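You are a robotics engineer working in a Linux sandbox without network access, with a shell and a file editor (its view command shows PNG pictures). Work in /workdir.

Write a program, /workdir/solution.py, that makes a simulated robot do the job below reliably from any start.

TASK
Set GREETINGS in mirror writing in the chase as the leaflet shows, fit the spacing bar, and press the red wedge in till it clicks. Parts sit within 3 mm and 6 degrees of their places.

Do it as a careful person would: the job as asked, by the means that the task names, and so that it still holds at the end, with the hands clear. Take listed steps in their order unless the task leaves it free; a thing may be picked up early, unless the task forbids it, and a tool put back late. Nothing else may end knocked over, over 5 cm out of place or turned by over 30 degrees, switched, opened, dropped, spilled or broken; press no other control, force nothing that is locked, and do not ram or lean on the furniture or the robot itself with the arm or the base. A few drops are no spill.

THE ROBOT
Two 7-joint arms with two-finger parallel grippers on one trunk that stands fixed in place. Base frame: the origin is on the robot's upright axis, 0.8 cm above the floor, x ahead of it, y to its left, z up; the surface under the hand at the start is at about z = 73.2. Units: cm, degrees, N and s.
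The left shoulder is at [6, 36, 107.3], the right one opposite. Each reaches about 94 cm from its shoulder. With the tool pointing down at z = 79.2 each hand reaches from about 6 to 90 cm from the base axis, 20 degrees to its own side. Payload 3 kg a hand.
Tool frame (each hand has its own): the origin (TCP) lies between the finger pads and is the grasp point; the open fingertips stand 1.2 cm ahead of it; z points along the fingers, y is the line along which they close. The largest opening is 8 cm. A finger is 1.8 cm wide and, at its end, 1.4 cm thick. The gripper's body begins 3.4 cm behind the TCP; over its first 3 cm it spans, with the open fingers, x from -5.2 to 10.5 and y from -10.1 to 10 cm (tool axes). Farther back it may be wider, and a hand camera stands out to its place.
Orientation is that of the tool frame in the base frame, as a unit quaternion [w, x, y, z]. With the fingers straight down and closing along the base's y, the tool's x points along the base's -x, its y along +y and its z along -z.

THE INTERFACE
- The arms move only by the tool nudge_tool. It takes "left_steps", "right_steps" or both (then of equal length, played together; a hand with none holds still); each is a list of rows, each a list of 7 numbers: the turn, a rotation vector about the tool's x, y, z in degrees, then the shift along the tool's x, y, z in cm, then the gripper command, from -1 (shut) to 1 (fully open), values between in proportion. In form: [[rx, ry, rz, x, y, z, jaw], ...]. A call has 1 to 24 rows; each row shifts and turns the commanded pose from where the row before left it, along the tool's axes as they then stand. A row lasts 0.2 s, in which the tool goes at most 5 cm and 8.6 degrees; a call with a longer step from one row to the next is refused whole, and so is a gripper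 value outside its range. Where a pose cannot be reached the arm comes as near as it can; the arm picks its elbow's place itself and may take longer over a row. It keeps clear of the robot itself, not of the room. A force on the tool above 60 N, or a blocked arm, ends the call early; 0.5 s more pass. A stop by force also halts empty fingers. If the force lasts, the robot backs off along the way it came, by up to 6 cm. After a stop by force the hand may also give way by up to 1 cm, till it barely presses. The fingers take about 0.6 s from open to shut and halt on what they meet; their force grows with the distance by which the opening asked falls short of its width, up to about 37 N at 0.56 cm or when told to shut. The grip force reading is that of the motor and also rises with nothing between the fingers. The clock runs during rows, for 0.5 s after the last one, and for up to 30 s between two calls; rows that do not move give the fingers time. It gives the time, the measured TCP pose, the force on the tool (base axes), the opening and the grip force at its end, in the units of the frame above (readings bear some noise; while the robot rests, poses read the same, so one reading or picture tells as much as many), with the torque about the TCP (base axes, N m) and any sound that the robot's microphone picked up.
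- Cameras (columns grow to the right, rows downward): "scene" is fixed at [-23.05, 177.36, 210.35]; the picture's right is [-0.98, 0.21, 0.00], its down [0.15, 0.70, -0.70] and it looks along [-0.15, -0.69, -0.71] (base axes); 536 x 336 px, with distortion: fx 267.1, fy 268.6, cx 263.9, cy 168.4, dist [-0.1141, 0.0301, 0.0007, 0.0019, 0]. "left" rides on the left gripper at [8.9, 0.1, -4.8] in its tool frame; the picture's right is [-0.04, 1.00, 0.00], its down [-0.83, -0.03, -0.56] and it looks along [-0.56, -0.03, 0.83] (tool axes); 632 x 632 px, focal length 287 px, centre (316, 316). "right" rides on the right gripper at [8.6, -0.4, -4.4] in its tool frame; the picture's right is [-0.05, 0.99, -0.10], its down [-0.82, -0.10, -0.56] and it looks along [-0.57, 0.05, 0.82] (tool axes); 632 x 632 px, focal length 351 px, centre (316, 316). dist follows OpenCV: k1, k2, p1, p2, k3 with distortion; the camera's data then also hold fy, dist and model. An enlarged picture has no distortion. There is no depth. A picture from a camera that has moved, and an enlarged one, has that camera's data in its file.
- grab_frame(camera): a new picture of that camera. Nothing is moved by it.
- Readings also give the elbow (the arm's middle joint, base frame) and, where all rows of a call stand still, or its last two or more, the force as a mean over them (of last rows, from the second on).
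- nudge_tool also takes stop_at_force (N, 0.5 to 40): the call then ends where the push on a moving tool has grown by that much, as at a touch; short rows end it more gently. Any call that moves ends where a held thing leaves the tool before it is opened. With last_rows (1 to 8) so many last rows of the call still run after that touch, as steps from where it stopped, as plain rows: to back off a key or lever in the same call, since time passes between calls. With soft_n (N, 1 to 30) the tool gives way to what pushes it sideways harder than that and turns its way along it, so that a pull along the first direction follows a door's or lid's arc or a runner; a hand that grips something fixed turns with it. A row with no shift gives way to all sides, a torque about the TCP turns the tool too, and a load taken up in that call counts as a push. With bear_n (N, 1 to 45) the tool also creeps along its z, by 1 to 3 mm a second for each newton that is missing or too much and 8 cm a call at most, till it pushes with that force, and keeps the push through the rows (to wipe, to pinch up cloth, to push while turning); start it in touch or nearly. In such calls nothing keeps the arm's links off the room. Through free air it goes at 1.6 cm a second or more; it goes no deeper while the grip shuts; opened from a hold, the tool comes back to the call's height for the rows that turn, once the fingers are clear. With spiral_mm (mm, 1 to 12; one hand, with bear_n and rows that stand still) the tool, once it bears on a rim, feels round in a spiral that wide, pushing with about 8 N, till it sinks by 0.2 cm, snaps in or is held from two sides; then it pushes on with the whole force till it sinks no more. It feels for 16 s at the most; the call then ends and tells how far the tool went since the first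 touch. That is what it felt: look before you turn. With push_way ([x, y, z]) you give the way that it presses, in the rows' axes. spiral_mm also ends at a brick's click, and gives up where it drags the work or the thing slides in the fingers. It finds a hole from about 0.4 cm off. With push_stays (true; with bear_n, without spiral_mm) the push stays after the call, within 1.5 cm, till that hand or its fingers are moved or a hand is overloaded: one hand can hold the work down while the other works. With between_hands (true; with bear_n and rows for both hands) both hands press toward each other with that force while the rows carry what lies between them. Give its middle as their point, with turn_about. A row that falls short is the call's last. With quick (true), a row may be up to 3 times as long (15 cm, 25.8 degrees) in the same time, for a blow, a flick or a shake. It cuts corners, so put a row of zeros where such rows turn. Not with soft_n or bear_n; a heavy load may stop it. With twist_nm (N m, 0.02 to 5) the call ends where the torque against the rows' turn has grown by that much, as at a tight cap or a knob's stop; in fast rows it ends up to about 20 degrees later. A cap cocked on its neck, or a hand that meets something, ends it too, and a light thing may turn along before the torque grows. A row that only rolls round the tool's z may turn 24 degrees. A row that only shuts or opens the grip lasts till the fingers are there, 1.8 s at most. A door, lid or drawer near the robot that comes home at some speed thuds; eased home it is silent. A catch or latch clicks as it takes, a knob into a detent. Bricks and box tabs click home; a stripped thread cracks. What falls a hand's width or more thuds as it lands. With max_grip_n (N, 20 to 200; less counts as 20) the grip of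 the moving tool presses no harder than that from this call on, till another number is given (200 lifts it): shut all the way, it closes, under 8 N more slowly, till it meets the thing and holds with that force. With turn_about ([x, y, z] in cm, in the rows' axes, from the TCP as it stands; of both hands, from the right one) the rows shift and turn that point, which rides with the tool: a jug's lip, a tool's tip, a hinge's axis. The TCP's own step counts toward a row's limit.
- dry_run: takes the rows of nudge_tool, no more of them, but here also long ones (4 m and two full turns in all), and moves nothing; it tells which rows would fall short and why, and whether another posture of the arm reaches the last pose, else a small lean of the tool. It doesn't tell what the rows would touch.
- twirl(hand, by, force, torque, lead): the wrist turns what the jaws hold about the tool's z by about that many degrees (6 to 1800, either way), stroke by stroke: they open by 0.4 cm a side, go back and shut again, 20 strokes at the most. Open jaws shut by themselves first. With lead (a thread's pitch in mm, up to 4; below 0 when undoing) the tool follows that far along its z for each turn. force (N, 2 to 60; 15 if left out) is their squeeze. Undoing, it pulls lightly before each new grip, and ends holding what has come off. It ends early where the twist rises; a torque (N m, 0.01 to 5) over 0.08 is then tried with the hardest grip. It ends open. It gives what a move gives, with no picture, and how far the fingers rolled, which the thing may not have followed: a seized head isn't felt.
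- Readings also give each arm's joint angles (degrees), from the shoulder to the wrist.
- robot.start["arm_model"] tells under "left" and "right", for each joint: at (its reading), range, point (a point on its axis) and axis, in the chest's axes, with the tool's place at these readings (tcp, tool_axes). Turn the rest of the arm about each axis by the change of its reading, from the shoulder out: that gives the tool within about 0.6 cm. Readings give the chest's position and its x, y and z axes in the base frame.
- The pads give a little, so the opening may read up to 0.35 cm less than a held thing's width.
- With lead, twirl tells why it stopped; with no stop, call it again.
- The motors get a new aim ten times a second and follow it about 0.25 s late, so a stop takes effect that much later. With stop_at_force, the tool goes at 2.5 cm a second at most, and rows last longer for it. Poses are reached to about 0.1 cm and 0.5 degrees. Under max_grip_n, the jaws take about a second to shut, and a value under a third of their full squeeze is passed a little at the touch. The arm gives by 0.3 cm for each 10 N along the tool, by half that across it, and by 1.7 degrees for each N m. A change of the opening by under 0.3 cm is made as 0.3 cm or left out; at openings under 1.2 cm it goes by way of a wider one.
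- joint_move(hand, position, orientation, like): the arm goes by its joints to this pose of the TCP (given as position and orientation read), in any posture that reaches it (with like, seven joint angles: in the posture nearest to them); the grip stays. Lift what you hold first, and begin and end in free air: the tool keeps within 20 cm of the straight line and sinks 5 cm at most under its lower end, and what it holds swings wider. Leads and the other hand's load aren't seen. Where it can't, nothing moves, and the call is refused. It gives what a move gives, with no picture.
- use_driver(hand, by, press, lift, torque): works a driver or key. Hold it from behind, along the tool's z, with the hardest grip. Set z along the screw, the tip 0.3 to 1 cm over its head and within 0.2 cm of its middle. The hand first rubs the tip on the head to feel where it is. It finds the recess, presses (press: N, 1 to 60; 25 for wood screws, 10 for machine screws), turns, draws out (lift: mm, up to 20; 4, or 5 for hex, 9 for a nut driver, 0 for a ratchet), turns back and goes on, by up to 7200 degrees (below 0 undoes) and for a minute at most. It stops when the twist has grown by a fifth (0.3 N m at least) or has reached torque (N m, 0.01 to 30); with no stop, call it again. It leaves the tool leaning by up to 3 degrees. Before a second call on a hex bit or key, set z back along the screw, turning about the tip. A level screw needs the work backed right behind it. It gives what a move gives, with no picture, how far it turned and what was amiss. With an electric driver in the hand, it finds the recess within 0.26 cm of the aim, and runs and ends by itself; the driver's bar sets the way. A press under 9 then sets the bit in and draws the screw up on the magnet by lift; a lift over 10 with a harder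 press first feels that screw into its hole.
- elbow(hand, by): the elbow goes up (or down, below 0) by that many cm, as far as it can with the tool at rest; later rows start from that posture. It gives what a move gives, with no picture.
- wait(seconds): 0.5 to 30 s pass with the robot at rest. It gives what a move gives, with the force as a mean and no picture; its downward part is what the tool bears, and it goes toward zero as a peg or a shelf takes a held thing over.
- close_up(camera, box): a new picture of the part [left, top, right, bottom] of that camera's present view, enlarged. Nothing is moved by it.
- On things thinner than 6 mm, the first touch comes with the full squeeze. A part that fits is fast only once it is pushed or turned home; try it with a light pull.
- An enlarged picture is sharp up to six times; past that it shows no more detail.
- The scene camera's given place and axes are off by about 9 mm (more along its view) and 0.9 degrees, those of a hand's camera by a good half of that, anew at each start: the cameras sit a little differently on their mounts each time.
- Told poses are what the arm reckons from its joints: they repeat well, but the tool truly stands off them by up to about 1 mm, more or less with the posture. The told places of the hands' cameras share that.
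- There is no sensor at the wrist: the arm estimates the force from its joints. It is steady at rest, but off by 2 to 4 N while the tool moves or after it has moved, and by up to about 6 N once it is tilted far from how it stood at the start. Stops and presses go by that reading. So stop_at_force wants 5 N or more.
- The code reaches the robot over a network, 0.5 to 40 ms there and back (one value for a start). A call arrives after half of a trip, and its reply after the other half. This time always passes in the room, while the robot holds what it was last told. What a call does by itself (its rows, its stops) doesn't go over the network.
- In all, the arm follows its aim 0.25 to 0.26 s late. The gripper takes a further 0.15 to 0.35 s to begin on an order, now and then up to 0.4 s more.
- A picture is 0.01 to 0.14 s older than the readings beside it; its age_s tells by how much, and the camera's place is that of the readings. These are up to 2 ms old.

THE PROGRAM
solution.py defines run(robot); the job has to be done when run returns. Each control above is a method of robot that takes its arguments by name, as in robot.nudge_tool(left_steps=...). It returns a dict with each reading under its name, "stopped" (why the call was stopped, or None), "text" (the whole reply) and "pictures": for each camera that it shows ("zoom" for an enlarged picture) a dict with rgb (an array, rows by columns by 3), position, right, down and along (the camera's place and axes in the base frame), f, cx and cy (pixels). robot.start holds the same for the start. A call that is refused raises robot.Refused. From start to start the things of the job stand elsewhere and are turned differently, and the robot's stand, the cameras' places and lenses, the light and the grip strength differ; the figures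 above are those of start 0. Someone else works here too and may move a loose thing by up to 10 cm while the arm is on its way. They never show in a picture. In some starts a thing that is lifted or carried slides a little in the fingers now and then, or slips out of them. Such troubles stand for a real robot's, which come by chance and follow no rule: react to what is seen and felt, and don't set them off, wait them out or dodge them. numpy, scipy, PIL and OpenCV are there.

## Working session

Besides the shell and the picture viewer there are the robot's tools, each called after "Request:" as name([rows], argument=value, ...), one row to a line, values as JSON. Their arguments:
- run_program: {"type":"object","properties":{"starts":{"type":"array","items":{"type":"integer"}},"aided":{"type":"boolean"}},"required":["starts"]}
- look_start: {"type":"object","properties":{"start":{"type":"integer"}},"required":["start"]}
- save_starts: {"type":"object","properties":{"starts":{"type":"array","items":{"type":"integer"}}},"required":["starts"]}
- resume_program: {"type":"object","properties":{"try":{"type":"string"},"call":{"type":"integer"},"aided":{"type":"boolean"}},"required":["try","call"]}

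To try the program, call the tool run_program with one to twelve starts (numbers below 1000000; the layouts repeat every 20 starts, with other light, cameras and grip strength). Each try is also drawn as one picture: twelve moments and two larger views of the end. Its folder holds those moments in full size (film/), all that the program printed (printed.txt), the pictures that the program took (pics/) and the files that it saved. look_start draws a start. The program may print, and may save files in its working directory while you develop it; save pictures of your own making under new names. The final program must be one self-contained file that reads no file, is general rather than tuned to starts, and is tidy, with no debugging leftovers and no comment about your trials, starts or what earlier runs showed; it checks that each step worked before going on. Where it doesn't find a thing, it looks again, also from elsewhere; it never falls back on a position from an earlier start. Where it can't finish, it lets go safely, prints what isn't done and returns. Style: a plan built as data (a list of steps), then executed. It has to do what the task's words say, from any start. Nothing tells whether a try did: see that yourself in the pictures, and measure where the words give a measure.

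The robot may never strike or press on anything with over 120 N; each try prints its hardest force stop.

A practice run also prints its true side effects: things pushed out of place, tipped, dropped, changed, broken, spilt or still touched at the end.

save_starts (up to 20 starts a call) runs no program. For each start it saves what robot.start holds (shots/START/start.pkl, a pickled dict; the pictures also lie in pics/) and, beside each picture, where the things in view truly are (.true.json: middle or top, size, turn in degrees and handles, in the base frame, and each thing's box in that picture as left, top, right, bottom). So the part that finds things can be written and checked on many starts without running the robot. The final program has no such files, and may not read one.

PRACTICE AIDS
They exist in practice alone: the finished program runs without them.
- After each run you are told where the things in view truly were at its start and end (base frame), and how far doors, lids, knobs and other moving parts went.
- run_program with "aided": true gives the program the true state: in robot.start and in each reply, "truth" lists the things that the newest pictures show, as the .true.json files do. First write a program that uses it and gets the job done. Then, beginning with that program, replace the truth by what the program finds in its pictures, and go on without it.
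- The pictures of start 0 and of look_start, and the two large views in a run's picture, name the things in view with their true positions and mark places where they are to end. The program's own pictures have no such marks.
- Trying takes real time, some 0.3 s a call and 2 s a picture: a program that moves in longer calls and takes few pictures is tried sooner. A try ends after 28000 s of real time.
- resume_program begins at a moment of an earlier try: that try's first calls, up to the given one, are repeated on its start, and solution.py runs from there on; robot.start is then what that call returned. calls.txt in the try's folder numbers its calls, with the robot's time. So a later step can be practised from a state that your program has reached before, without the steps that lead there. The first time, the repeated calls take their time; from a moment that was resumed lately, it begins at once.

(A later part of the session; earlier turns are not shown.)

```bash
cd /workdir; cat src/4_bench.py
```

```text
# ---------------------------------------------------------------- what lies where, and getting about

NOMINAL_TABLE = 73.7
CRUISE = 3.8


def ring(centre, radius):
    angles = np.radians(np.arange(0, 360, 30))
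    return centre + radius * np.column_stack([np.cos(angles), np.sin(angles), 0 * angles])


class Bench:
    """Keeps track of the things on the table, and moves the hands among them."""

    def __init__(self, robot):
        self.arms = [Arm(robot, "right"), Arm(robot, "left")]
        self.table = NOMINAL_TABLE
        self.scale = 1.0
        self.chase = None
        self.leaflet = None
        self.loose = []
        self.seated = {}
        self.on_trays = []
        self.lost = []
        self.overviews = []

    def in_chase(self):
        """The seated parts, which are recorded in the chase's frame, in the base frame."""
        return [replace(part, pose=self.chase.pose @ part.pose) for part in self.seated.values()]

    def chase_boxes(self):
        """The chase's floor and its four walls."""
        (x, y, z), pose = self.chase.size * [0.5, 0.5, -1], self.chase.pose
        length, width, depth = self.scale * np.array([POCKET_LENGTH, POCKET_WIDTH, POCKET_DEPTH])
        return [Box.spanning(pose, (-x, -y, -depth), (x, y, z)),
                *(Box.spanning(pose, (side * length / 2, -y, 0), (side * x, y, z)) for side in (-1, 1)),
                *(Box.spanning(pose, (-x, side * width / 2, 0), (x, side * y, z)) for side in (-1, 1))]

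    def strays(self):
        """The loose parts that lie in or on the chase."""
        return [part for part in self.loose if self.chase.box.distance([*part.middle[:2], self.table + 1]) < 0.5]

    def obstacles(self, but=()):
        boxes = [part.box for part in (*self.loose, *self.in_chase()) if part not in but]
        return boxes + (self.chase_boxes() if self.chase else []) + [*filter(None, [self.leaflet])]

    def clearance(self, points, obstacles, ground=np.inf):
        """How near the points come to the ground, a tray's floor unless it is lower, or to an obstacle; up to 1 cm."""
        least = min(1.0, points[:, 2].min() - min(ground, self.table + TRAY_FLOOR))
        low = points[points[:, 2] < self.table + 7]
        for box in obstacles:
            near = points if box is self.leaflet else low
            least = box.distance(near).min(initial=least)
        return least

    def route(self, arm, start, goal, opening, load=None):
        """Waypoints from start to goal, over the parts and clear of the leaflet, or None."""
        skin = arm.skin(opening)
        if load:
            skin = np.vstack([skin, load.box.skin(1.5)])
        level = max([self.table + CRUISE, *(part.middle[2] + part.height / 2 + 0.6 for part in self.loose)])
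        leave, arrive = (raised(pose, max(0, level - apply(pose, skin)[:, 2].min())) for pose in (start, goal))
        for back in (0, 6, 12, 20):
            detour = [shift(x=-np.clip(pose[0, 3] - 45, 0, back)) @ pose for pose in (leave, arrive)] if back else []
            waypoints = [leave, *detour, arrive]
            if self.leaflet is None:
                return [*waypoints, goal]
            gaps = [self.leaflet.distance(apply(pose, skin)).min() for pose in [leave, *arm.between(waypoints, 3)]]
            if min(gaps) > min(gaps[0], gaps[-1], 1.5) - 0.2:
                return [*waypoints, goal]
        return None

    def make_way(self, arm):
        for other in self.arms:
            if other is not arm:
                self.park(other)

    def travel(self, arm, goal, opening=None):
        self.make_way(arm)
        self.cross(arm, goal, opening)

    def cross(self, arm, goal, opening=None):
        arm.drop_trim()
        waypoints = self.route(arm, arm.aim, goal, max(arm.width, opening or 0), arm.load)
        if waypoints is None:
            raise Trouble("the leaflet is in the way")
        if opening is not None:
            if apart(arm.aim, waypoints[0])[0] > 0.1:
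                arm.go(waypoints[0], pace=2)
            arm.opening = opening
        arm.go(*waypoints, pace=2.5 if arm.load else 4.5, dwell=1)

    def park(self, arm):
        if not arm.parked:
            self.cross(arm, hand_pose((44, 44 * arm.sign, self.table + 24), -20 * arm.sign))
            arm.parked = True

    def viewpoint(self, arm, target, distance, swing=0, tilt=10):
        """A free pose from which the camera sees the target as steeply as can be, with its rank, or None."""
        x, y, _ = target - arm.shoulder
        yaw = np.degrees(np.arctan2(y, x)) + swing
        obstacles = self.obstacles()
        options = itertools.product((0, 8, 16, 24, 32), (22, 30), (1.0, 0.6, 0.3))
        for rank, (lower, ahead, share) in enumerate(sorted(options, key=lambda o: o[0] + o[1] - 30 * o[2])):
            sight = np.array([-np.sin(np.radians(ahead)), 0, np.cos(np.radians(ahead))])
            pose = (hand_pose(target, yaw - swing * (1 - share), tilt - lower)
                    @ shift(*-(arm.camera[:3, 3] + distance * sight)))
            if arm.strain(pose) < 0.6 and self.clearance(apply(pose, arm.skin(WIDEST)) - 3 * UP, obstacles) >= 1:
                return rank, pose
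        return None

    def face(self, target, distance):
        """Brings the better placed hand's camera over the target and returns that arm, or None."""
        options = [(found[0], np.linalg.norm(target - arm.shoulder), arm, found[1])
                   for arm in self.arms if (found := self.viewpoint(arm, target, distance))]
        if not options:
            return None
        *_, arm, pose = min(options, key=lambda option: option[:2])
        self.travel(arm, pose, WIDEST)
        return arm

    def look_about(self, arm, centre, radius):
        """Views of a place from where the hand is and, at a slant, from all round it."""
        views = [arm.zoom(ring(centre, radius))]
        for swing in (-80, 20, 130):
            found = self.viewpoint(arm, centre, 23, -arm.sign * swing, -12)
            if found:
                self.travel(arm, found[1])
                views.append(arm.zoom(ring(centre, radius)))
        return views

    def top_height(self, kind):
        return self.table + SHAPES[kind].size[2] * self.scale + (0 if kind == "chase" else TRAY_FLOOR)

    def spot(self, view, kinds, centre, radius):
        return recognise(view, kinds, np.array([*centre[:2], self.top_height(kinds[0])]), radius, self.scale)

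    def sized(self, sighting):
        """The set's parts share the chase's scale, so from close by their apparent size tells their height."""
        part = sighting.part
        if part.kind in SPARES:
            return part
        if np.linalg.norm(part.place - sighting.view.eye) < 20:
            return sighting.at_scale(self.scale)
        return replace(part, scale=self.scale)

    def scan(self, arm, centre, radius):
        """Looks around centre and brings the record of the loose parts there up to date."""
        view = arm.zoom(ring(centre, radius))
        sightings = self.spot(view, LETTERS, centre, radius + 1)
        if all(np.linalg.norm(old.place - centre) < radius for old in self.loose if old.kind == "wedge"):
            sightings += sorted(self.spot(view, ("wedge",), centre, radius + 1), key=lambda each: -each.contrast)[:1]
        fresh = []
        for old in self.loose:
            if (old.solid or old.kind == "bar") and np.linalg.norm(old.place - centre) < 3:
                boxes = [box.grown(-0.1) for box in self.obstacles(but=[old])]
                sighting = fit_about([view], old, 0.45, 0.15, blockers=boxes)
                if sighting.sure:
                    old.pose = sighting.part.pose
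                    fresh.append(old)
        taken = [part.box for part in self.in_chase() + fresh] + [*filter(None, [self.leaflet])]
        for sighting in sightings:
            part = self.sized(sighting)
            known = next((old for old in self.loose if old.kind == part.kind and old not in fresh
                          and np.linalg.norm(old.place - part.place) < 1.5), part)
            if known is part and sighting.visible < 0.85 or any(box.distance(part.place - UP / 2) < 0 for box in taken):
                continue
            if part.kind in REVERSIBLE and apart(known.pose, part.pose)[1] > 90:
                part.pose = part.pose @ turn(z=180)
            known.pose, known.scale, known.solid = levelled(part.pose), part.scale, False
            fresh.append(known)
        unseen = [old for old in self.loose if old not in fresh
                  and all(part.box.distance(old.middle) > 0 for part in fresh)
                  and np.linalg.norm(old.place - centre) > 1
                  and (np.linalg.norm((old.outline - centre)[:, :2], axis=1).max() > radius or old.kind == "bar"
                       or old.solid or not view.sees(old.outline).all())]
        self.lost += [old for old in self.loose if old not in fresh + unseen]
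        self.loose = fresh + unseen
        return fresh

    def scan_for_bar(self, arm, centre, fallen=False):
        views, start = [arm.snap()], arm.aim
        for aside in (-8, 8):
            if arm.strain(shift(-7, aside) @ start) < 1:
                self.travel(arm, shift(-7, aside) @ start)
                views.append(arm.snap())
        bar = find_bar(views, np.array([*centre[:2], self.top_height("bar") - TRAY_FLOOR / 2]), 22, self.scale, fallen)
        if bar and len(views) > 1:
            self.loose.append(bar)

    def lose(self, part):
        """Notes a part that may now lie anyhow near where it was."""
        self.loose = [other for other in self.loose if other is not part]
        self.lost.append(replace(part, solid=True))

    def look_for(self, lost):
        """Looks round where a part was lost: for it upright and, if it may have fallen, lying in any other way."""
        centre, known = np.array([*lost.place[:2], self.table + 2]), list(self.loose)
        arm = self.face(centre, 27 if lost.kind == "bar" else 21)
        if not arm:
            return
        self.scan(arm, centre, 13)
        if lost.kind == "bar":
            self.scan_for_bar(arm, centre, lost.solid)
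        elif lost.solid or lost.kind in self.missing(KINDS + SPARES):
            doubtful = [part for part in self.loose if part.kind == lost.kind and part not in known]
            others = [Box(shift(z=self.table - 5), np.array([200, 200, 5])), *self.obstacles(but=doubtful)]
            part = find_fallen(self.look_about(arm, centre, 12), lost, centre, 10, others)
            if part:
                self.loose = [other for other in self.loose if other not in doubtful] + [part]

    def missing(self, wanted):
        kinds = [part.kind for part in (*self.loose, *self.seated.values())]
        return {kind for kind in wanted if kinds.count(kind) < wanted.count(kind)}

    def sweep(self):
        """Places to look at all over the table, nearest the chase's ends first."""
        offsets = sorted(itertools.product((0, 12, -18), (-28, 30, 0, 16, -14, 46, -42), (0,)),
                         key=lambda offset: abs(offset[0]) + abs(abs(offset[1]) - 29))
        return [(self.chase.place + offset, 17) for offset in offsets]

    def search(self, wanted):
        """Looks where these kinds of part were lost, and then all over the table, until it has found them."""
        for lost in self.lost[::-1]:
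            if lost.kind in self.missing(wanted):
                self.look_for(lost)
        letters = [part.place for part in self.loose if part.kind in LETTERS]
        likely = [(np.median(letters, 0), 17)] if letters and self.missing(wanted) & set(LETTERS) else []
        for centre, radius in likely + self.sweep():
            missing = self.missing(wanted)
            arm = missing and self.face(centre, 27 if "bar" in missing else 1.6 * radius)
            if arm and missing != {"bar"}:
                self.scan(arm, centre, radius)
            if arm and "bar" in missing and sum(np.linalg.norm(part.place - centre) < 14 for part in self.loose) < 5:
                self.scan_for_bar(arm, centre)
        self.lost = [lost for lost in self.lost if lost.kind in self.missing(KINDS + SPARES)]
        if self.missing(wanted):
            raise Trouble(f"not to be found: {', '.join(sorted(self.missing(wanted)))}")

    def survey(self):
        """Finds the chase and the leaflet from high above."""
        views, sightings = [], []
        for x, y, tilt in ((52, 20, -12), (48, 32, 0), (60, 16, -5)):
            for arm in self.arms:
                self.cross(arm, hand_pose((x, y * arm.sign, self.table + 28), 0, tilt), WIDEST)
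            for arm in self.arms:
                views.append(arm.snap())
                sightings += self.spot(views[-1], ("chase",), (70, y * arm.sign), 42)
            if sightings:
                self.chase = max(sightings, key=lambda sighting: sighting.merit).part
                self.leaflet = find_leaflet(views, self.chase, self.table)
            if self.leaflet:
                break
        if not self.chase:
            raise Trouble("the chase is nowhere to be seen")
        self.overviews = views

    def calibrate(self, arm, kinds, centre, radius):
        """Works out how the hand's camera really sits from views all round some parts, and returns those parts."""
        tracks = []
        for swing, tilt, distance in ((-55, 15, 21), (0, -12, 27), (0, 25, 19), (55, 0, 25), (100, 20, 21)):
            found = self.viewpoint(arm, centre, distance, -arm.sign * swing, tilt)
            if not found:
                continue
            self.travel(arm, found[1], WIDEST)
            for sighting in self.spot(arm.zoom(ring(centre, radius)), kinds, centre, radius + 2):
                part = sighting.part
                track = next((track for track in tracks if track[0].part.kind == part.kind
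                              and np.less(apart(track[0].part.pose, part.pose), (2.5, 5)).all()), None)
                if track:
                    track.append(sighting)
                else:
                    tracks.append([sighting])
        tracks = [track for track in tracks if len(track) >= 4]
        if not tracks:
            raise Trouble(f"too few views to calibrate the {arm.side} camera")
        mount, parts, miss = adjust(tracks)
        if miss > 0.03:
            raise Trouble(f"the {arm.side} camera's views disagree")
        arm.mount = mount
        return parts

    def nearest_first(self, place):
        return sorted(self.arms, key=lambda arm: np.linalg.norm(place - arm.shoulder))

    def calibrate_cameras(self):
        """One camera is calibrated on the letters, the other on the chase, which gives the table's height too."""
        for centre, radius in self.sweep():
            arm = self.face(centre, 1.6 * radius)
            letters = self.spot(arm.zoom(ring(centre, radius)), LETTERS, centre, radius) if arm else []
            if len(letters) >= 4:
                break
        else:
            raise Trouble("the letters are nowhere to be seen")
        middle = np.median([letter.part.place for letter in letters], 0)
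        near, far = self.nearest_first(middle)
        self.loose = self.calibrate(near, LETTERS, middle, 11)
        self.relocate_chase()
        self.chase = self.calibrate(far, ("chase",), self.chase.place, 16)[0]
        self.scale = self.chase.scale
        self.table = self.chase.place[2] - self.chase.size[2]
        for view, arm in zip(self.overviews, itertools.cycle(self.arms)):
            view.pose = view.told @ arm.mount
        self.leaflet = find_leaflet(self.overviews, self.chase, self.table) or self.leaflet

    def relocate_chase(self):
        """Finds the chase again, wherever it may have been pushed."""
        for offset, distance in (((0, 0, 0), 30), ((-8, 10, 0), 36), ((-8, -10, 0), 36)):
            arm = self.face(self.chase.place + offset, distance)
            found = arm and self.spot(arm.snap(), ("chase",), self.chase.place, 32)
            if found:
                self.chase.pose = levelled(found[0].part.pose)
                return
        raise Trouble("the chase is no longer to be seen")
```

```bash
cd /workdir; cat src/5_grasps.py src/7_plan.py
```

```text
# ---------------------------------------------------------------- choosing grips

HOVER, FINGER_ROOM = 4.5, 0.28
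TILTS = (0, -6, 6, -12, 12, -17, 18)


@dataclass
class Transfer:
    """One carry: the arm, its tool's pose in the part's frame, and where the part goes."""
    arm: Arm
    grip: np.ndarray
    goal: np.ndarray
    cost: float
    final: bool


def grip_on(part, quarter, offset, tilt, depth):
    """The tool's pose in the part's frame, with the pads' lowest corner at this depth under the upper face."""
    rise = PAD_HALF * (np.cos(np.radians(tilt)) + np.sin(np.radians(abs(tilt))))
    return (shift(z=-part.size[2] / 2) @ part.upper_face @ turn(z=quarter)
            @ hand_pose((-offset, 0, part.extent[2] / 2 + rise - depth), 0, tilt) @ shift(z=-PAD_MIDDLE))


def final_grips(part):
    """Grips that can put the part in the chase, with their cost. They take the part's front and back, high up and
    away from its neighbour, so that the fingers stay clear."""
    if part.kind == "bar":
        stances = itertools.product((0, 180), (0, 2.5, 5.0))
    else:
        overhang = np.clip(PAD_HALF + 0.2 - part.size[0] / 2, 0, 0.35)
        stances = [(0, overhang), (180, -overhang)]
    depth = part.size[2] - POCKET_DEPTH * part.scale - 0.3 if part.kind in LETTERS else 0.75
    for (quarter, offset), tilt in itertools.product(stances, TILTS):
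        yield grip_on(part, quarter, offset, tilt, depth), abs(tilt) / 4 + abs(offset) / 2


def plain_grips(part, depth):
    """Grips that merely lift the part as it lies, with their cost."""
    if part.kind == "bar":
        stances = itertools.product((0, 180), (0, 0.11, 0.22))
    else:
        stances = itertools.product((0, 90, 180, 270), (0, -0.12, 0.12, -0.24, 0.24))
    for (quarter, share), tilt in itertools.product(stances, (*TILTS, 24, 30, 36)):
        offset = share * part.extent[quarter // 90 % 2]
        yield grip_on(part, quarter, offset, tilt, depth + abs(tilt) / 110), abs(tilt) / 15 + abs(offset) / 2


def tipping_grips(part):
    """Slanting grips from which the hand can tip a toppled part toward upright, each with the part's attitude when
    it is let go: far enough over to fall the rest of the quarter turn."""
    for quarter in () if part.kind == "bar" else (0, 90, 180, 270):
        side = part.upper_face @ turn(z=quarter)
        if side[2, 0] > 0.5 or side[2, 2] < -0.5:
            offset = 0.6 - part.extent[quarter // 90 % 2] / 2
            depth = min(part.extent[2] - 0.22, part.extent[2] / 2 + 0.8)
            yield grip_on(part, quarter, offset, 46, depth), turn(y=-73) @ inverse(side)


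def span(part, grip):
    """The part's width between the fingers."""
    return abs(grip[:3, 1]) @ part.size


class Planner:
    """Chooses the arm and the grip for a part, by way of a free spot on the table where no one grip will do."""

    def __init__(self, bench):
        self.bench = bench
        self.balked = []

    def room(self, arm, part, grip, obstacles, margin=FINGER_ROOM):
        skin = apply(part.pose @ grip, arm.skin(span(part, grip) + 2 * margin))
        return self.bench.clearance(skin, obstacles, part.middle[2] - part.height / 2)

    def effort(self, arm, part, grip, obstacles):
        """The cost of having the hand in this grip on the part, infinite where it cannot be there."""
        tool = part.pose @ grip
        strain = max(arm.strain(tool), arm.strain(raised(tool, HOVER)))
        if strain == np.inf:
            return strain
        room = self.room(arm, part, grip, obstacles)
        failures = sum(np.less(apart(tool, tried), (1.5, 20)).all() for tried in self.balked)
        return strain + 6 * max(0, 0.3 - room) + 2 * failures if room > 0.05 else np.inf

    def opening(self, arm, part, grip):
        """As wide an opening as the neighbours allow."""
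        obstacles = self.bench.obstacles(but=[part])
        margin = next((margin for margin in (0.7, 0.55, 0.4)
                       if self.room(arm, part, grip, obstacles, margin) > 0.25), FINGER_ROOM)
        return span(part, grip) + 2 * margin

    def insertions(self, part, goal):
        obstacles = self.bench.obstacles(but=[part])
        released = replace(part, pose=self.let_go(part, goal))
        ways = [Transfer(arm, grip, goal, cost + self.effort(arm, released, grip, obstacles), True)
                for arm in self.bench.arms for grip, cost in final_grips(part)]
        if part.kind in REVERSIBLE:
            ways += [replace(way, grip=turn(z=180) @ way.grip, goal=goal @ turn(z=180)) for way in ways]
        return [way for way in ways if way.cost < np.inf]

    @staticmethod
    def let_go(part, goal):
        """About where the part is when the fingers open: the bar and the wedge are too low to be carried home."""
        return raised(goal, {"bar": 1.45, "wedge": 1.1}.get(part.kind, 0))

    def tippings(self, part):
        obstacles = self.bench.obstacles(but=[part])
        ways = [Transfer(arm, grip, rest.pose, cost + self.effort(arm, rest, grip, obstacles), False)
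                for grip, attitude in tipping_grips(part) for rest, cost in self.rests(part, attitude)
                for arm in self.bench.arms]
        return [way for way in ways if way.cost < np.inf]

    def pickups(self, part, but=()):
        """The ways to lift the part, with as deep a grip as its surroundings allow."""
        obstacles = self.bench.obstacles(but=[part, *but])
        for depth in (1.3, 0.95, 0.6):
            ways = [Transfer(arm, grip, None, cost + self.effort(arm, part, grip, obstacles), False)
                    for grip, cost in plain_grips(part, depth) for arm in self.bench.arms]
            ways = sorted((way for way in ways if way.cost < np.inf), key=lambda way: way.cost)
            if ways and ways[0].cost < 2:
                break
        return ways

    def free_spots(self, part):
        """Places on the bare table in front of the chase and the trays, handiest first."""
        bench = self.bench
        x, y = np.meshgrid(np.arange(42, bench.chase.place[0] - 6, 2.0), np.arange(-26, 27, 2.0))
        spots = np.column_stack([x.ravel(), y.ravel(), np.full(x.size, bench.table + 2)])
        reach = part.size[:2].max() / 2
        free = bench.chase.box.distance(spots) > reach + 4
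        free &= apply(inverse(bench.chase.pose), spots)[:, 1] < 0
        for box in bench.on_trays:
            free &= box.distance(spots) > reach + 8
        for other in bench.loose:
            if other is not part:
                free &= other.box.distance(spots) > reach + 3.5
        cost = abs(spots[:, 1] - bench.chase.place[1] / 3) / 2 + abs(spots[:, 0] - 60)
        chosen = []
        for spot in spots[free][np.argsort(cost[free])]:
            if all(np.linalg.norm(spot - other) > 7 for other in chosen):
                chosen.append(spot)
        return chosen[:5]

    def rests(self, part, attitude):
        """The part in this attitude on each free spot and facing every way, with the cost of the spot."""
        height = self.bench.table + replace(part, pose=attitude).height / 2
        return [(replace(part, pose=shift(x, y, height) @ turn(z=yaw) @ attitude @ shift(z=part.size[2] / 2)), rank / 3)
                for rank, (x, y, _) in enumerate(self.free_spots(part)) for yaw in range(0, 360, 15)]

    def stopovers(self, part, sequels):
        """Carries to a free spot, turned so that one of the sequels, if any are given, can follow."""
        pickups = self.pickups(part)
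        obstacles = self.bench.obstacles(but=[part])
        sequels = sorted(sequels, key=lambda way: way.cost)[:4]
        ways = []
        for rest, cost in self.rests(part, inverse(part.upper_face)):
            cost += min((way.cost + self.carry(way.arm, way.grip, rest.pose, way.goal) for way in sequels
                         if way.final or self.room(way.arm, rest, way.grip, obstacles) > 0.15), default=np.inf
                        ) if sequels else 0
            if cost < np.inf:
                ways += [replace(way, goal=rest.pose, cost=3 + cost + way.cost
                                 + self.carry(way.arm, way.grip, rest.pose, part.pose)) for way in pickups[:12]]
        ways = sorted((way for way in ways if way.cost < np.inf), key=lambda way: way.cost)[:40]
        return [way for way in ways if self.effort(way.arm, replace(part, pose=way.goal), way.grip, obstacles) < np.inf]

    def resting_place(self, arm):
        """The handiest free spot for what the arm holds: flat if the grip allows it, or else as it is held."""
        part, grip, obstacles = arm.held, inverse(arm.load.pose), self.bench.obstacles()
        for attitude in (inverse(part.upper_face), shift(*-part.place) @ part.pose):
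            rests = [rest for rest, _ in self.rests(part, attitude)]
            costs = [self.effort(arm, rest, grip, obstacles) + self.carry(arm, grip, rest.pose, part.pose)
                     + apart(rest.pose, part.pose)[0] / 20 for rest in rests]
            if min(costs, default=np.inf) < np.inf:
                return rests[np.argmin(costs)].pose
        raise Trouble(f"there is no free spot for the {part.kind}")

    def presser(self, wedge):
        """The arm and the pose in which its shut fingertips lie on the wedge, clear of the letter beside it."""
        obstacles = self.bench.obstacles()
        options = [(arm, wedge.pose @ hand_pose((-0.35, 0, 0), quarter, tilt) @ shift(z=-FINGERTIP), abs(tilt))
                   for arm in self.bench.arms for quarter in (0, 180) for tilt in (0, -5, 5, -10, 10, -16, 16)]
        costs = [max(arm.strain(tool), arm.strain(raised(tool, HOVER))) + tilt / 4 + arm.parked / 2
                 if self.bench.clearance(apply(raised(tool, 1), arm.skin(0)), obstacles) > 0 else np.inf
                 for arm, tool, tilt in options]
        if min(costs) == np.inf:
            raise Trouble("neither arm gets at the wedge")
        return options[np.argmin(costs)][:2]

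    @staticmethod
    def carry(arm, grip, here, there):
        """The cost of holding the part here, and of the turn that takes it there."""
        strain = max(arm.strain(here @ grip), arm.strain(raised(here @ grip, HOVER)))
        return strain + abs(arm.heading(here @ grip) - arm.heading(there @ grip)) / 180 if strain < np.inf else strain

    def choose(self, part, goal=None):
        """The next carry on the part's way to its goal in the chase, or just out of the way; None if there is none."""
        sequels = []
        if goal is not None:
            sequels = self.tippings(part) if part.toppled else self.insertions(part, goal)
            if not sequels:
                raise Trouble(f"neither arm can bring the {part.kind} to its place")
        obstacles = self.bench.obstacles(but=[part])
        ways = [replace(way, cost=way.cost + self.effort(way.arm, part, way.grip, obstacles)
                        + self.carry(way.arm, way.grip, part.pose, way.goal)) for way in sequels]
        for way in sorted(ways + self.stopovers(part, sequels), key=lambda way: way.cost)[:25]:
            if way.cost < np.inf and self.confirmed(part, way):
                return way
        return None

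    def confirmed(self, part, way):
        """Has the robot check the whole path of a carry."""
        arm, opening = way.arm, span(part, way.grip) + 1.4
        pick, put = part.pose @ way.grip, way.goal @ way.grip
        out = self.bench.route(arm, arm.aim, pick, opening)
        over = self.bench.route(arm, pick, put, opening, replace(part, pose=inverse(way.grip)))
        if out is None or over is None:
            return False
        self.bench.make_way(arm)
        return arm.reaches(out + over)

    def blocker(self, part):
        """A neighbour that can be lifted and whose going frees the part; one of the word's letters if possible."""
        near = [other for other in self.bench.loose if other is not part and other.box.distance(part.middle) < 5]
        near.sort(key=lambda other: (other.kind in SPARES, other.box.distance(part.middle)))
        movable = [other for other in near if self.pickups(other)]
        freeing = [other for other in movable if self.pickups(part, but=[other])]
        return next(iter(freeing or (movable if self.pickups(part, but=near) else [])), None)


# ---------------------------------------------------------------- the plan

@dataclass(frozen=True)
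class Step:
    purpose: str
    action: object
    slot: int = None
    tries: int = 3


PLAN = [
    Step("find the chase and the leaflet", Typesetter.survey),
    Step("calibrate the hand cameras", Typesetter.calibrate),
    Step("find all the parts", Typesetter.take_stock),
    *(Step(f"set letter {slot + 1}, {letter}", Typesetter.set_letter, slot, 8) for slot, letter in enumerate(WORD)),
    Step("fit the spacing bar", Typesetter.fit_bar, BAR, 8),
    Step("put the red wedge in its gap", Typesetter.insert_wedge, WEDGE, 8),
    Step("press the wedge in till it clicks", Typesetter.press_wedge),
    Step("put back any spare letter that was moved", Typesetter.return_spares),
    Step("check that every part sits in its place", Typesetter.proofread),
    Step("take the hands clear", Typesetter.clear_hands),
]


def carry_out(step, typesetter):
    if step.slot is None:
        step.action(typesetter)
    elif step.slot not in typesetter.bench.seated:
        step.action(typesetter, step.slot)


def execute(plan, typesetter, setback):
    """Works through the plan, going back to the first empty slot after a setback. Returns the steps left undone."""
    failures = dict.fromkeys(plan, 0)
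    number, upset = 0, False
    while number < len(plan) and failures[plan[number]] < plan[number].tries:
        try:
            if upset:
                typesetter.recover()
                empty = [index for index, step in enumerate(plan) if step.slot not in (None, *typesetter.bench.seated)]
                number, upset = min([number, *empty]), False
            carry_out(plan[number], typesetter)
            number += 1
        except setback as trouble:
            print(f"While trying to {plan[number].purpose}: {trouble}.")
            failures[plan[number]] += 1
            upset = True
    return plan[number:]


def run(robot):
    typesetter, setback = Typesetter(robot), (Trouble, robot.Refused)
    undone = execute(PLAN, typesetter, setback)
    if not undone:
        print("Done: the type is set, the bar is in and the wedge has clicked.")
        return
    for measure in (typesetter.free_hands, typesetter.give_up):
        try:
            measure()
        except setback as trouble:
            print(f"While letting go: {trouble}.")
    print("Not done: " + "; ".join(step.purpose for step in undone) + ".")
```

```bash
cd /workdir; cat src/6_skills.py; cat dev/foot.py; cat dev/mk.sh dev/mkdrop.sh dev/ed.py
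```

```text
# ---------------------------------------------------------------- the work

HARDEST_PRESS = 50.0


def seat_of(slot):
    """Where a part's top belongs in the chase's frame, at nominal size: letters from the right along the front."""
    width, depth, height = SHAPES[KINDS[slot]].size
    front, top = -POCKET_WIDTH / 2, height - POCKET_DEPTH
    if slot == BAR:
        return np.array([0, (front + BLOCK_DEPTH + POCKET_WIDTH / 2) / 2, top])
    if slot == WEDGE:
        return np.array([(width - POCKET_LENGTH) / 2 + 0.06, front + BLOCK_DEPTH / 2 + 0.02, top])
    taken = sum(SHAPES[letter].size[0] + LETTER_GAP for letter in WORD[:slot + 1])
    return np.array([POCKET_LENGTH / 2 - taken + width / 2, front + depth / 2, top])


class Typesetter:
    """The steps of the job. Each one checks its own result and raises Trouble where that is not right."""

    def __init__(self, robot):
        self.bench = Bench(robot)
        self.planner = Planner(self.bench)
        self.borrowed = []

    def seat_pose(self, slot):
        return self.bench.chase.pose @ shift(*seat_of(slot) * self.bench.scale)

    # -- looking

    def survey(self):
        self.bench.survey()

    def calibrate(self):
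        self.bench.calibrate_cameras()

    def take_stock(self):
        self.bench.search(KINDS)
        self.bench.on_trays = [part.box for part in self.bench.loose]

    def check_chase(self, arm, others=()):
        """Measures the chase from where the hand is."""
        bench, view = self.bench, arm.snap()
        boxes = [part.box.grown(0.15) for part in (*bench.in_chase(), *others)]
        sighting = best_of(fit([view], bench.chase, reach, lift=0.3, lean=0.2, blockers=boxes) for reach in (0.3, 1.5))
        if sighting.match < 0.7 or sighting.visible < 0.15:
            raise Trouble("the chase is not where it was")
        bench.chase.pose = levelled(sighting.part.pose)

    def check_load(self, arm):
        """Measures how the part sits in the fingers, since it may have slid."""
        held = arm.held
        if not self.still_held(arm):
            raise Trouble(f"the {held.kind} is no longer in the fingers")
        view = arm.zoom(held.box.grown(0.6).skin(1))
        boxes = [part.box.grown(0.1) for part in self.bench.in_chase()]
        slides = sorted(itertools.product((0, -0.4, 0.4), (0, 0.3, 0.6), (0, -8, 8, -16, 16, -28, 28)),
                        key=lambda slide: np.linalg.norm(np.divide(slide, (1, 1.5, 20))))
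        sightings = []
        for along, down, swing in slides:
            slid = arm.pose @ shift(along, 0, down + 1) @ turn(y=swing) @ shift(z=-1) @ arm.load.pose
            sightings.append(fit([view], replace(held, pose=slid), 0.2, slide=0.5, lift=0.5, lean=10, blockers=boxes))
            if sightings[-1].match > 0.88:
                break
        if not best_of(sightings).sure:
            raise Trouble(f"cannot make out the {held.kind} in the fingers")
        arm.load = replace(held, pose=inverse(arm.pose) @ best_of(sightings).part.pose)

    @staticmethod
    def still_held(arm):
        return abs(arm.width - span(arm.load, inverse(arm.load.pose))) < 0.6

    def seen_seated(self, view, slot, tolerance, least_match):
        """The slot's part if the view shows it standing level within the tolerance of its seat, or else None."""
        bench = self.bench
        ideal = Part(KINDS[slot], self.seat_pose(slot), bench.scale)
        boxes = [other.box.grown(-0.1) for other in (bench.chase, *bench.in_chase())]
        sighting = best_of(fit_about([view], replace(ideal, solid=solid), 0.3, 0.1, blockers=boxes)
                           for solid in (True, False))
        legible = ideal.kind in LETTERS and sighting.match > 0.82
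        present = legible or sighting.match > least_match and sighting.contrast > 0.2
        limits = (0.22, 0.6) if slot == BAR else (tolerance, 6)
        return sighting.part if present and np.less(apart(ideal.pose, sighting.part.pose), limits).all() else None

    def check_seat(self, view, slot, tolerance):
        """Records the slot as filled if its part sits in it and the slots before it are filled, or else as empty."""
        bench = self.bench
        expected = bench.seated.pop(slot, None)
        in_turn = all(earlier in bench.seated for earlier in range(slot))
        part = in_turn and self.seen_seated(view, slot, tolerance, 0.6 if expected else 0.8)
        if part:
            bench.seated[slot] = replace(part, pose=inverse(bench.chase.pose) @ part.pose)
            bench.loose = [other for other in bench.loose if part.box.distance(other.middle) > 0]
        elif expected:
            bench.lose(replace(expected, pose=self.seat_pose(slot)))

    def inspect(self, arm, slot, tolerance=0.45):
        """Checks from where the hand is that a part has ended up in its seat."""
        part = Part(KINDS[slot], self.seat_pose(slot), self.bench.scale)
        self.bench.seated[slot] = replace(part, pose=inverse(self.bench.chase.pose) @ part.pose)
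        self.check_chase(arm)
        self.check_seat(arm.zoom(part.box.grown(1.5).skin(2)), slot, tolerance)
        if slot not in self.bench.seated:
            raise Trouble(f"the {part.kind} does not sit in its place")

    def review(self, tolerance):
        """Looks at the chase from above to see how far it is filled."""
        bench = self.bench
        arm = bench.face(bench.chase.place, 22)
        if not arm:
            raise Trouble("neither camera gets over the chase")
        self.check_chase(arm)
        view = arm.zoom(ring(bench.chase.place, 12))
        for slot in range(len(KINDS)):
            self.check_seat(view, slot, tolerance)

    # -- carrying

    def pick(self, part, way):
        """Looks at the part from close by and lifts it; False if it has moved and the grip must be chosen anew."""
        bench, arm, grip = self.bench, way.arm, way.grip
        expected = part.pose
        bench.travel(arm, raised(part.pose @ grip, HOVER), WIDEST if part.kind == "bar" else span(part, grip) + 2)
        if part not in bench.scan(arm, part.place, 13 if part.kind == "bar" else 7):
            return False
        distance, angle = apart(expected, part.pose)
        if distance > 1 or angle > 8 or self.planner.effort(arm, part, grip, bench.obstacles(but=[part])) == np.inf:
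            return False
        tool, outward = part.pose @ grip, (part.pose @ part.upper_face)[:3, 2]
        arm.opening = self.planner.opening(arm, part, grip)
        arm.go(shift(*2 * outward) @ tool, pace=1.5, dwell=1)
        arm.settle(shift(*2 * outward) @ tool)
        arrived = not arm.move(tool, pace=0.5, stop_at_force=7) and arm.pose[2, 3] < tool[2, 3] + 0.2
        if arrived:
            arm.set_jaws(0)
        if not arrived or abs(arm.width - span(part, grip) + 0.1) > 0.35:
            bench.lose(part)
            self.planner.balked.append(tool)
            arm.set_jaws(max(arm.width, span(part, grip)) + 2 * FINGER_ROOM * arrived)
            raise Trouble(f"the fingers did not get hold of the {part.kind}")
        bench.loose.remove(part)
        held = replace(part, pose=inverse(arm.pose) @ part.pose, solid=True)
        arm.load = replace(held, pose=shift(y=-held.middle[1]) @ held.pose)
        arm.go(raised(tool, 1.0), pace=0.6)
        return True

    @staticmethod
    def release(arm):
        part = arm.held.settled()
        arm.load = None
        arm.set_jaws(arm.width + 0.9)
        arm.go(raised(arm.aim, HOVER), pace=1.5, dwell=1)
        return part

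    def set_down(self, arm, goal):
        """Stands the held part on the table or a tray, by touch."""
        self.bench.travel(arm, arm.holding(raised(goal, CRUISE)))
        self.check_load(arm)
        arm.go(arm.holding(raised(goal, CRUISE)))
        arm.move(arm.holding(raised(goal, 0.6)), pace=0.5, stop_at_force=7)
        arm.move(arm.holding(raised(goal, -0.4)), pace=0.2, stop_at_force=5)
        if arm.held.place[2] > goal[2, 3] + 1.2:
            arm.go(arm.holding(raised(goal, CRUISE + 2)))
            self.bench.scan(arm, goal[:3, 3], 7)
            raise Trouble(f"something lies where the {arm.load.kind} was to stand")
        self.bench.loose.append(self.release(arm))

    def next_carry(self, slot):
        """What to carry next and how: whatever lies loose on the chase, the slot's part, or one that hems it in."""
        planner, strays, kind = self.planner, self.bench.strays(), KINDS[slot]
        choices = strays or [part for part in self.bench.loose if part.kind == kind]
        goal = self.seat_pose(slot) if len(strays) < 2 and choices[0].kind == kind else None
        options = [(way, part) for part in choices if (way := planner.choose(part, goal))]
        if not options:
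            blockers = filter(None, map(planner.blocker, choices))
            options = [(way, part) for part in blockers if (way := planner.choose(part))]
        if not options:
            for part in choices:
                self.bench.lose(part)
            raise Trouble(f"neither hand can get a grip on the {choices[0].kind}")
        return min(options, key=lambda option: (not option[0].final, option[0].cost))

    def fetch(self, slot):
        """Gets the slot's part into a grip that can seat it, and returns the arm that holds it."""
        for _ in range(14):
            self.bench.search(KINDS)
            way, part = self.next_carry(slot)
            if not self.pick(part, way):
                continue
            if way.final:
                way.arm.load.pose = way.arm.load.pose @ inverse(way.goal) @ self.seat_pose(slot)
                return way.arm
            if part.kind in SPARES:
                self.borrowed.append((part.kind, replace(way, goal=part.pose)))
            self.set_down(way.arm, way.goal)
        raise Trouble(f"the {KINDS[slot]} could not be fetched")

    def lower_in(self, slot, offset, descent):
        """Fetches the slot's part, measures it and the chase at an offset over the seat, and lowers it under guard
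        along the tool poses that descent gives. Returns the arm."""
        arm = self.fetch(slot)
        self.bench.travel(arm, arm.holding(self.seat_pose(slot) @ shift(*offset, CRUISE - 0.6)))
        for _ in range(2):
            self.check_chase(arm, [arm.held])
            self.check_load(arm)
            path = descent(arm, self.seat_pose(slot))
            if arm.strain(path[-1]) == np.inf and not arm.reaches(path):
                raise Trouble(f"the {KINDS[slot]} has turned too far in the fingers")
            above = arm.holding(self.seat_pose(slot) @ shift(*offset, 2.8))
            arm.go(above, pace=1, dwell=1)
            arm.settle(above)
            if not arm.move(*path, pace=0.35, stop_at_force=8):
                return arm
            arm.go(raised(arm.aim, 1), raised(above, 0.5), pace=1, dwell=1)
        raise Trouble(f"the {KINDS[slot]} meets something on its way into the chase")

    def lowest(self, arm, pose, over, gap):
        """The tool's pose with its load at this pose, but at the height where the fingertips clear another slot."""
        tool = arm.holding(pose)
        return raised(tool, gap - apply(inverse(self.seat_pose(over)) @ tool, arm.skin(arm.width))[:, 2].min())

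    # -- setting

    def set_letter(self, slot):
        """The letter goes down where there is room, and is slid up to the front wall and its neighbour."""
        def descent(arm, seat):
            return [arm.holding(seat @ shift(-0.8, 0.4, 0.22))]

        arm = self.lower_in(slot, (-0.8, 0.4), descent)
        front, snug, home = (arm.holding(self.seat_pose(slot) @ shift(*offset))
                             for offset in ((-0.3, -0.03, 0.2), (0.08, -0.03, 0.15), (0, -0.02, -0.03)))
        arm.move(front, snug, pace=0.2, dwell=1, stop_at_force=8)
        arm.move(home, pace=0.2, stop_at_force=8)
        self.release(arm)
        self.inspect(arm, slot)

    def fit_bar(self, slot):
        """The bar's near end is dipped into the chase behind the letters and slid up to the wall; then it drops in."""
        def dipped(arm, seat, along, back, gap=0.25):
            way = np.sign(arm.load.pose[0, 0])
            dip = np.degrees(0.95 / (arm.load.size[0] / 2 + arm.load.place[0]))
            return self.lowest(arm, seat @ shift(way * along, back) @ turn(y=way * dip), 0, gap)

        def descent(arm, seat):
            behind, against = dipped(arm, seat, -1, 0.3), dipped(arm, seat, -1, -0.03)
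            return [raised(behind, 1.0), raised(against, 0.7), against]

        arm = self.lower_in(slot, (0, 0.4), descent)
        for back, gap in ((-0.02, 0.25), (0.02, 0.33), (0.05, 0.4), (-0.05, 0.45)):
            home, beyond = (dipped(arm, self.seat_pose(slot), along, back, gap) for along in (0, 0.7))
            if not arm.move(home, pace=0.15, stop_at_force=9):
                break
        else:
            raise Trouble("the bar does not slide up to the wall")
        arm.move(beyond, pace=0.12, stop_at_force=5)
        self.release(arm)
        self.inspect(arm, slot)

    def insert_wedge(self, slot):
        def descent(arm, seat):
            return [arm.holding(seat @ shift(-0.25, -0.1, 1.5)), arm.holding(seat @ shift(z=1.2)),
                    self.lowest(arm, seat, BAR, 0.12)]

        arm = self.lower_in(slot, (-0.3, -0.1), descent)
        for each in self.bench.arms:
            each.heard_click = False
        self.release(arm)
        self.inspect(arm, slot, 0.8)

    def press_wedge(self):
        """Presses with shut fingers, a few newtons more each time, until the click is heard."""
        bench = self.bench
        wedge = Part("wedge", self.seat_pose(WEDGE), bench.scale)
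        arm, tool = self.planner.presser(wedge)
        bench.travel(arm, raised(tool, HOVER), 0)
        self.check_chase(arm)
        tool = self.seat_pose(WEDGE) @ inverse(wedge.pose) @ tool
        arm.go(raised(tool, 1.5), pace=1.5, dwell=1)
        arm.settle(raised(tool, 1.5))
        unloaded = arm.force
        arm.move(raised(tool, -0.3), pace=0.25, stop_at_force=6)
        for _ in range(22):
            clicked = any(each.heard_click for each in bench.arms)
            if arm.move(raised(arm.aim, -0.2), dwell=1) or clicked or (arm.force - unloaded)[2] > HARDEST_PRESS:
                break
        arm.go(raised(tool, HOVER), pace=1, dwell=1)
        if not any(each.heard_click for each in bench.arms):
            raise Trouble("the wedge did not click")

    def return_spares(self):
        """Puts back any spare letter that had to be moved to get at another."""
        while self.borrowed:
            kind, way = self.borrowed[-1]
            self.bench.search([kind])
            if not self.pick(next(part for part in self.bench.loose if part.kind == kind), way):
                raise Trouble(f"the spare {kind} is not where it was left")
            self.set_down(way.arm, way.goal)
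            self.borrowed.pop()

    def proofread(self):
        self.review(0.3)
        astray = [kind for slot, kind in enumerate(KINDS) if slot not in self.bench.seated]
        if astray:
            raise Trouble(f"out of place: {', '.join(astray)}")

    def clear_hands(self):
        for arm in self.bench.arms:
            self.bench.park(arm)

    # -- after a setback

    def free_hands(self):
        """Lifts the hands off the work, and stands what they still hold on the table."""
        for arm in self.bench.arms:
            if arm.load and not self.still_held(arm):
                self.bench.lose(self.release(arm))
            if not arm.parked:
                arm.go(raised(arm.aim, max(0, self.bench.table + 8 - arm.aim[2, 3])), pace=1.5, dwell=1)
            if arm.load:
                self.set_down(arm, self.planner.resting_place(arm))

    def recover(self):
        self.free_hands()
        if self.bench.on_trays:
            self.bench.relocate_chase()
            self.review(0.45)

    def give_up(self):
        """Lowers anything still held until it rests on something, lets go, and takes the hands clear."""
        for arm in self.bench.arms:
            if arm.load:
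                arm.move(raised(arm.aim, self.bench.table + 1.5 - arm.aim[2, 3]), pace=0.4, stop_at_force=5)
                self.release(arm)
        self.clear_hands()




def tilt_of(pose): return np.degrees(np.arccos(np.clip(pose[2, 2], -1, 1)))
import pickle,time,traceback,io,base64,zlib
RESUME=None
DROP=0
DROPKINDS=KINDS
MAXDROPS=5
np.set_printoptions(precision=2,suppress=True,linewidth=170)
_run=run
def run(robot):
    LOG=open('log.txt','w')
    now=[0.,0];JT=open('joints.txt','w',1)
    def log(*a): print(f'{now[0]:.0f}s #{now[1]}',*a,file=LOG,flush=True)
    globals()['log']=log
    T={};DR=[];STEP=[0];RNG=np.random.default_rng(None if RESUME else int(robot.start['pictures']['left']['rgb'].sum()))
    def note(d):
        now[0]=d.get('t',now[0])
        if 'left_joint angles' in d: print(now[1],*[x for s in ('left','right') for x in (*d[s+'_joint angles'],*d[s+'_position'],d[s+'_elbow'][2])],*d['left_ft_force'],*d['right_ft_force'],file=JT)
        if d.get('truth'):
            for n in {t['name'] for t in d['truth']}: T[n]=[t for t in d['truth'] if t['name']==n]
        if d.get('stopped'): log('  STOPPED',d['stopped'][:70],d['left_ft_force'],d['right_ft_force'])
        for l in d['text'].split('\n'):
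            if not l.startswith(('t:','left_','right_','chest','left joints','right joints','taken','every row')) and 'times;' not in l and not d.get('stopped'): log('  text:',l[:130],*([d['left_ft_force'],d['right_ft_force']] if 'heard' in l else []))
        return d
    note(robot.start)
    def hook(n):
        f=getattr(robot,n)
        def g(**k):
            now[1]+=1
            if n=='nudge_tool' and DROP and len(k)==1 and B[0]:
                (key,rows),=k.items();arm=next(a for a in B[0].bench.arms if key.startswith(a.side))
                if arm.load and arm.load.kind in DROPKINDS and len(rows)>6 and len(DR)<MAXDROPS and RNG.random()<DROP and DR.count(STEP[0])<1:
                    DR.append(STEP[0]);i=RNG.integers(1,min(len(rows)-1,15));rows=(rows+[[0.]*7]*4)[:i+3]
                    rows=rows[:i]+[r[:6]+[(arm.width+.9)/4-1] for r in rows[i:]]+[[0.]*6+[(arm.width+.9)/4-1]]*2+[[0.]*6+[-1.]]*4
                    d=dict(note(f(**{key:rows})));d['stopped']='the held thing left the tool';log('DROP row',i);return d
            return note(f(**k))
        setattr(robot,n,g)
    for n in ('grab_frame','close_up','nudge_tool','dry_run'): hook(n)
    def cmp(p):
        ts=[t for n,l in T.items() for t in l if n==f'letter {p.kind.lower()} block' or (len(p.kind)>1 and p.kind in n)]
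        if not ts: return ''
        t=min(ts,key=lambda t:np.linalg.norm(p.middle[:2]-t['centre'][:2]))
        return f"truth err {p.box.pose[:3,3]-t['centre']} {wrapped(yaw_of(p.pose)-t['yaw']):.1f} tilt {t['tilt']}"
    def wrap(owner,name,after=None,before=None):
        f=getattr(owner,name) if owner else globals()[name]
        def g(*a,**k):
            if before: before(*a,**k)
            r=f(*a,**k)
            if after: after(r,*a,**k)
            return r
        if owner: setattr(owner,name,g)
        else: globals()[name]=g
    last=[None];B=[None]
    SNAP={}
    class P(pickle.Pickler):
        def persistent_id(s,o):
            if o is robot: return 'robot'
            if isinstance(o,type) and globals().get(o.__name__) is o and o is not Rotation: return o.__name__
            if isinstance(o,np.ndarray) and o.size>1e5: return o.shape
    class U(pickle.Unpickler):
        def persistent_load(s,i): return robot if i=='robot' else np.ones(i,np.float32) if isinstance(i,tuple) else _C[i]
    _C={k:v for k,v in globals().items() if isinstance(v,type)}
    def begin(s,t):
        log('==',s.purpose);B[0]=t;STEP[0]=s
        f=io.BytesIO();P(f).dump(t);SNAP[now[1]]=(PLAN.index(s),base64.b64encode(zlib.compress(f.getvalue())).decode())
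    wrap(None,'carry_out',before=begin)
    wrap(None,'adjust',lambda r,tr:log('adjust',[len(t) for t in tr],r[0][:3,3],rotation_of(r[0]),'miss',round(r[2],4),'scale',round(np.mean([p.scale for p in r[1] if p.kind not in SPARES]),4),cmp(r[1][0])))
    def gr(w,p):
        g=inverse(p.upper_face)@w.grip
        return f"q{np.degrees(np.arctan2(-g[0,1],g[1,1])):.0f} tilt{np.degrees(np.arcsin(g[2,0])):.0f} lie{tilt_of(p.pose):.0f}>{tilt_of(w.goal):.0f}"
    wrap(Typesetter,'pick',lambda r,s,p,w:log(' pick',p.kind,w.arm.side,'final' if w.final else f'via {w.goal[:2,3]}',gr(w,p),f'cost {w.cost:.1f}',r,p.place,f'w {w.arm.width}'))
    wrap(Typesetter,'check_load',lambda r,s,a:log('  load',f'm{last[0].match:.2f}',a.load.place,f'{tilt_of(a.pose@a.load.pose):.1f}',cmp(replace(a.load,pose=a.pose@a.load.pose))))
    wrap(Typesetter,'check_chase',lambda r,s,*a:log('  chase',f'm{last[0].match:.2f} v{last[0].visible:.2f}',s.bench.chase.place,f'{yaw_of(s.bench.chase.pose):.2f} {tilt_of(s.bench.chase.pose):.2f}'))
    def seat(r,s,v,slot,tol,least):
        d=inverse(s.seat_pose(slot))@FA[0].part.pose
        log(' SEAT' if least<.7 else ' next',KINDS[slot],tol,d[:2,3],f'{yaw_of(d):.1f} m{FA[0].match:.2f} v{FA[0].visible:.2f} c{FA[0].contrast:.2f}',('' if r else 'OFF') if least<.7 else 'ACCEPTED' if r else '')
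    wrap(Typesetter,'seen_seated',seat)
    NF=[0]
    def fallen(r,views,lost,centre,radius,others):
        log('  FALLEN',lost.kind,len(views),r and f'{r.middle-[0,0,B[0].bench.table]} lie {tilt_of(r.pose):.0f} moved {np.linalg.norm((r.middle-centre)[:2]):.1f}',cmp(r or lost))
        pickle.dump(dict(kind=lost.kind,scale=lost.scale,centre=centre,T=dict(T),others=[(x.pose,x.half) for x in others],views=[(v.pose,v.focal,v.centre,(v.image-6).astype(np.uint8),[(x.pose,x.half) for x in v.blockers]) for v in views]),open(f'fall{now[1]}.pkl','wb'))
    wrap(None,'find_fallen',fallen)
    wrap(Bench,'look_for',before=lambda s,l:log('  LOOKFOR',l.kind,l.solid,l.place))
    FA=[None];wrap(None,'best_of',lambda r,*a,**k:FA.__setitem__(0,r))
    def sc(r,s,a,c,rad):
        if r:
            p=min(r,key=lambda p:np.linalg.norm(p.place-c))
            log('  scan',rad,''.join(q.kind[0] for q in r),p.kind,cmp(p))
        else: log('  scan',rad,'nothing')
    wrap(Bench,'scan',sc)
    SI=open('sight.txt','w')
    def rec(r,v,kinds,*a):
        for f in r: print(now[1],f.part.kind,f'{f.match:.2f} {f.contrast:.2f} {f.visible:.2f} {v.eye[2]-f.part.place[2]:.0f} {f.part.scale:.3f}',cmp(f.part),file=SI,flush=True)
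    wrap(None,'recognise',rec)
    wrap(None,'fit_about',lambda f,v,g,*a,**k:g.kind=='bar' and log('   barfit',len(v),f'm{f.match:.2f} v{f.visible:.2f}',cmp(f.part)))
    REC=[];PIC=[0]
    def seen(r,*a):
        if not hasattr(r,'number'): r.number=PIC[0];PIC[0]+=1
    wrap(Arm,'snap',seen);wrap(Arm,'zoom',seen)
    def fitted(r,v,g,reach,**k):
        v=v[0]
        if last[0] is None or last[0].view is not v or last[0].part.kind!=g.kind or r.match>last[0].match: last[0]=r
        if (g.solid or g.kind in('chase','bar')) and not (REC and REC[-1]['n']==v.number):
            REC.append(dict(n=v.number,call=now[1],pose=v.pose,blockers=[(b.pose,b.half) for b in (*v.blockers,*k.get('blockers',()))],guess=(g.kind,g.pose,g.scale,g.solid)))
    wrap(None,'fit',fitted)
    _T=Trouble.__init__
    Trouble.__init__=lambda s,*a:(log('TROUBLE',*a),_T(s,*a))[1]
    if RESUME:
        t=U(io.BytesIO(zlib.decompress(base64.b64decode(RESUME[1])))).load()
        Typesetter.__init__=lambda s,r:s.__dict__.update(t.__dict__)
        del PLAN[:RESUME[0]]
    t0=time.process_time()
    try: _run(robot)
    finally:
        b=B[0].bench;log('cpu',time.process_time()-t0)
        pickle.dump(dict(T=T,SNAP=SNAP,REC=REC,mounts={a.side:a.mount for a in b.arms},table=b.table,scale=b.scale,chase=b.chase and b.chase.pose,leaflet=b.leaflet and (b.leaflet.pose,b.leaflet.half),loose=[(p.kind,p.pose,p.scale) for p in b.loose],seated=[(p.kind,p.pose,p.scale) for p in b.seated.values()]),open('state.pkl','wb'))
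cd /workdir; cat src/[0-9]_*.py $1 > solution.py; python3 -c "import ast;ast.parse(open('solution.py').read())"
sh dev/mk.sh dev/foot.py
sed -i "s/^DROP=0$/DROP=$1/; s/^DROPKINDS=KINDS/DROPKINDS=$2/; s/^MAXDROPS=5/MAXDROPS=${3:-6}/" solution.py
def sub(f,a,b):
    f=f if '/' in f else [g for g in __import__('glob').glob('/workdir/src/*.py') if f in g][0]
    s=open(f).read(); assert s.count(a)==1,(f,a,s.count(a)); open(f,'w').write(s.replace(a,b))
def between(f,a,b,new):
    f=[g for g in __import__('glob').glob('/workdir/src/*.py') if f in g][0]
    s=open(f).read();i=s.index(a);j=s.index(b,i);open(f,'w').write(s[:i]+new+s[j:])
```

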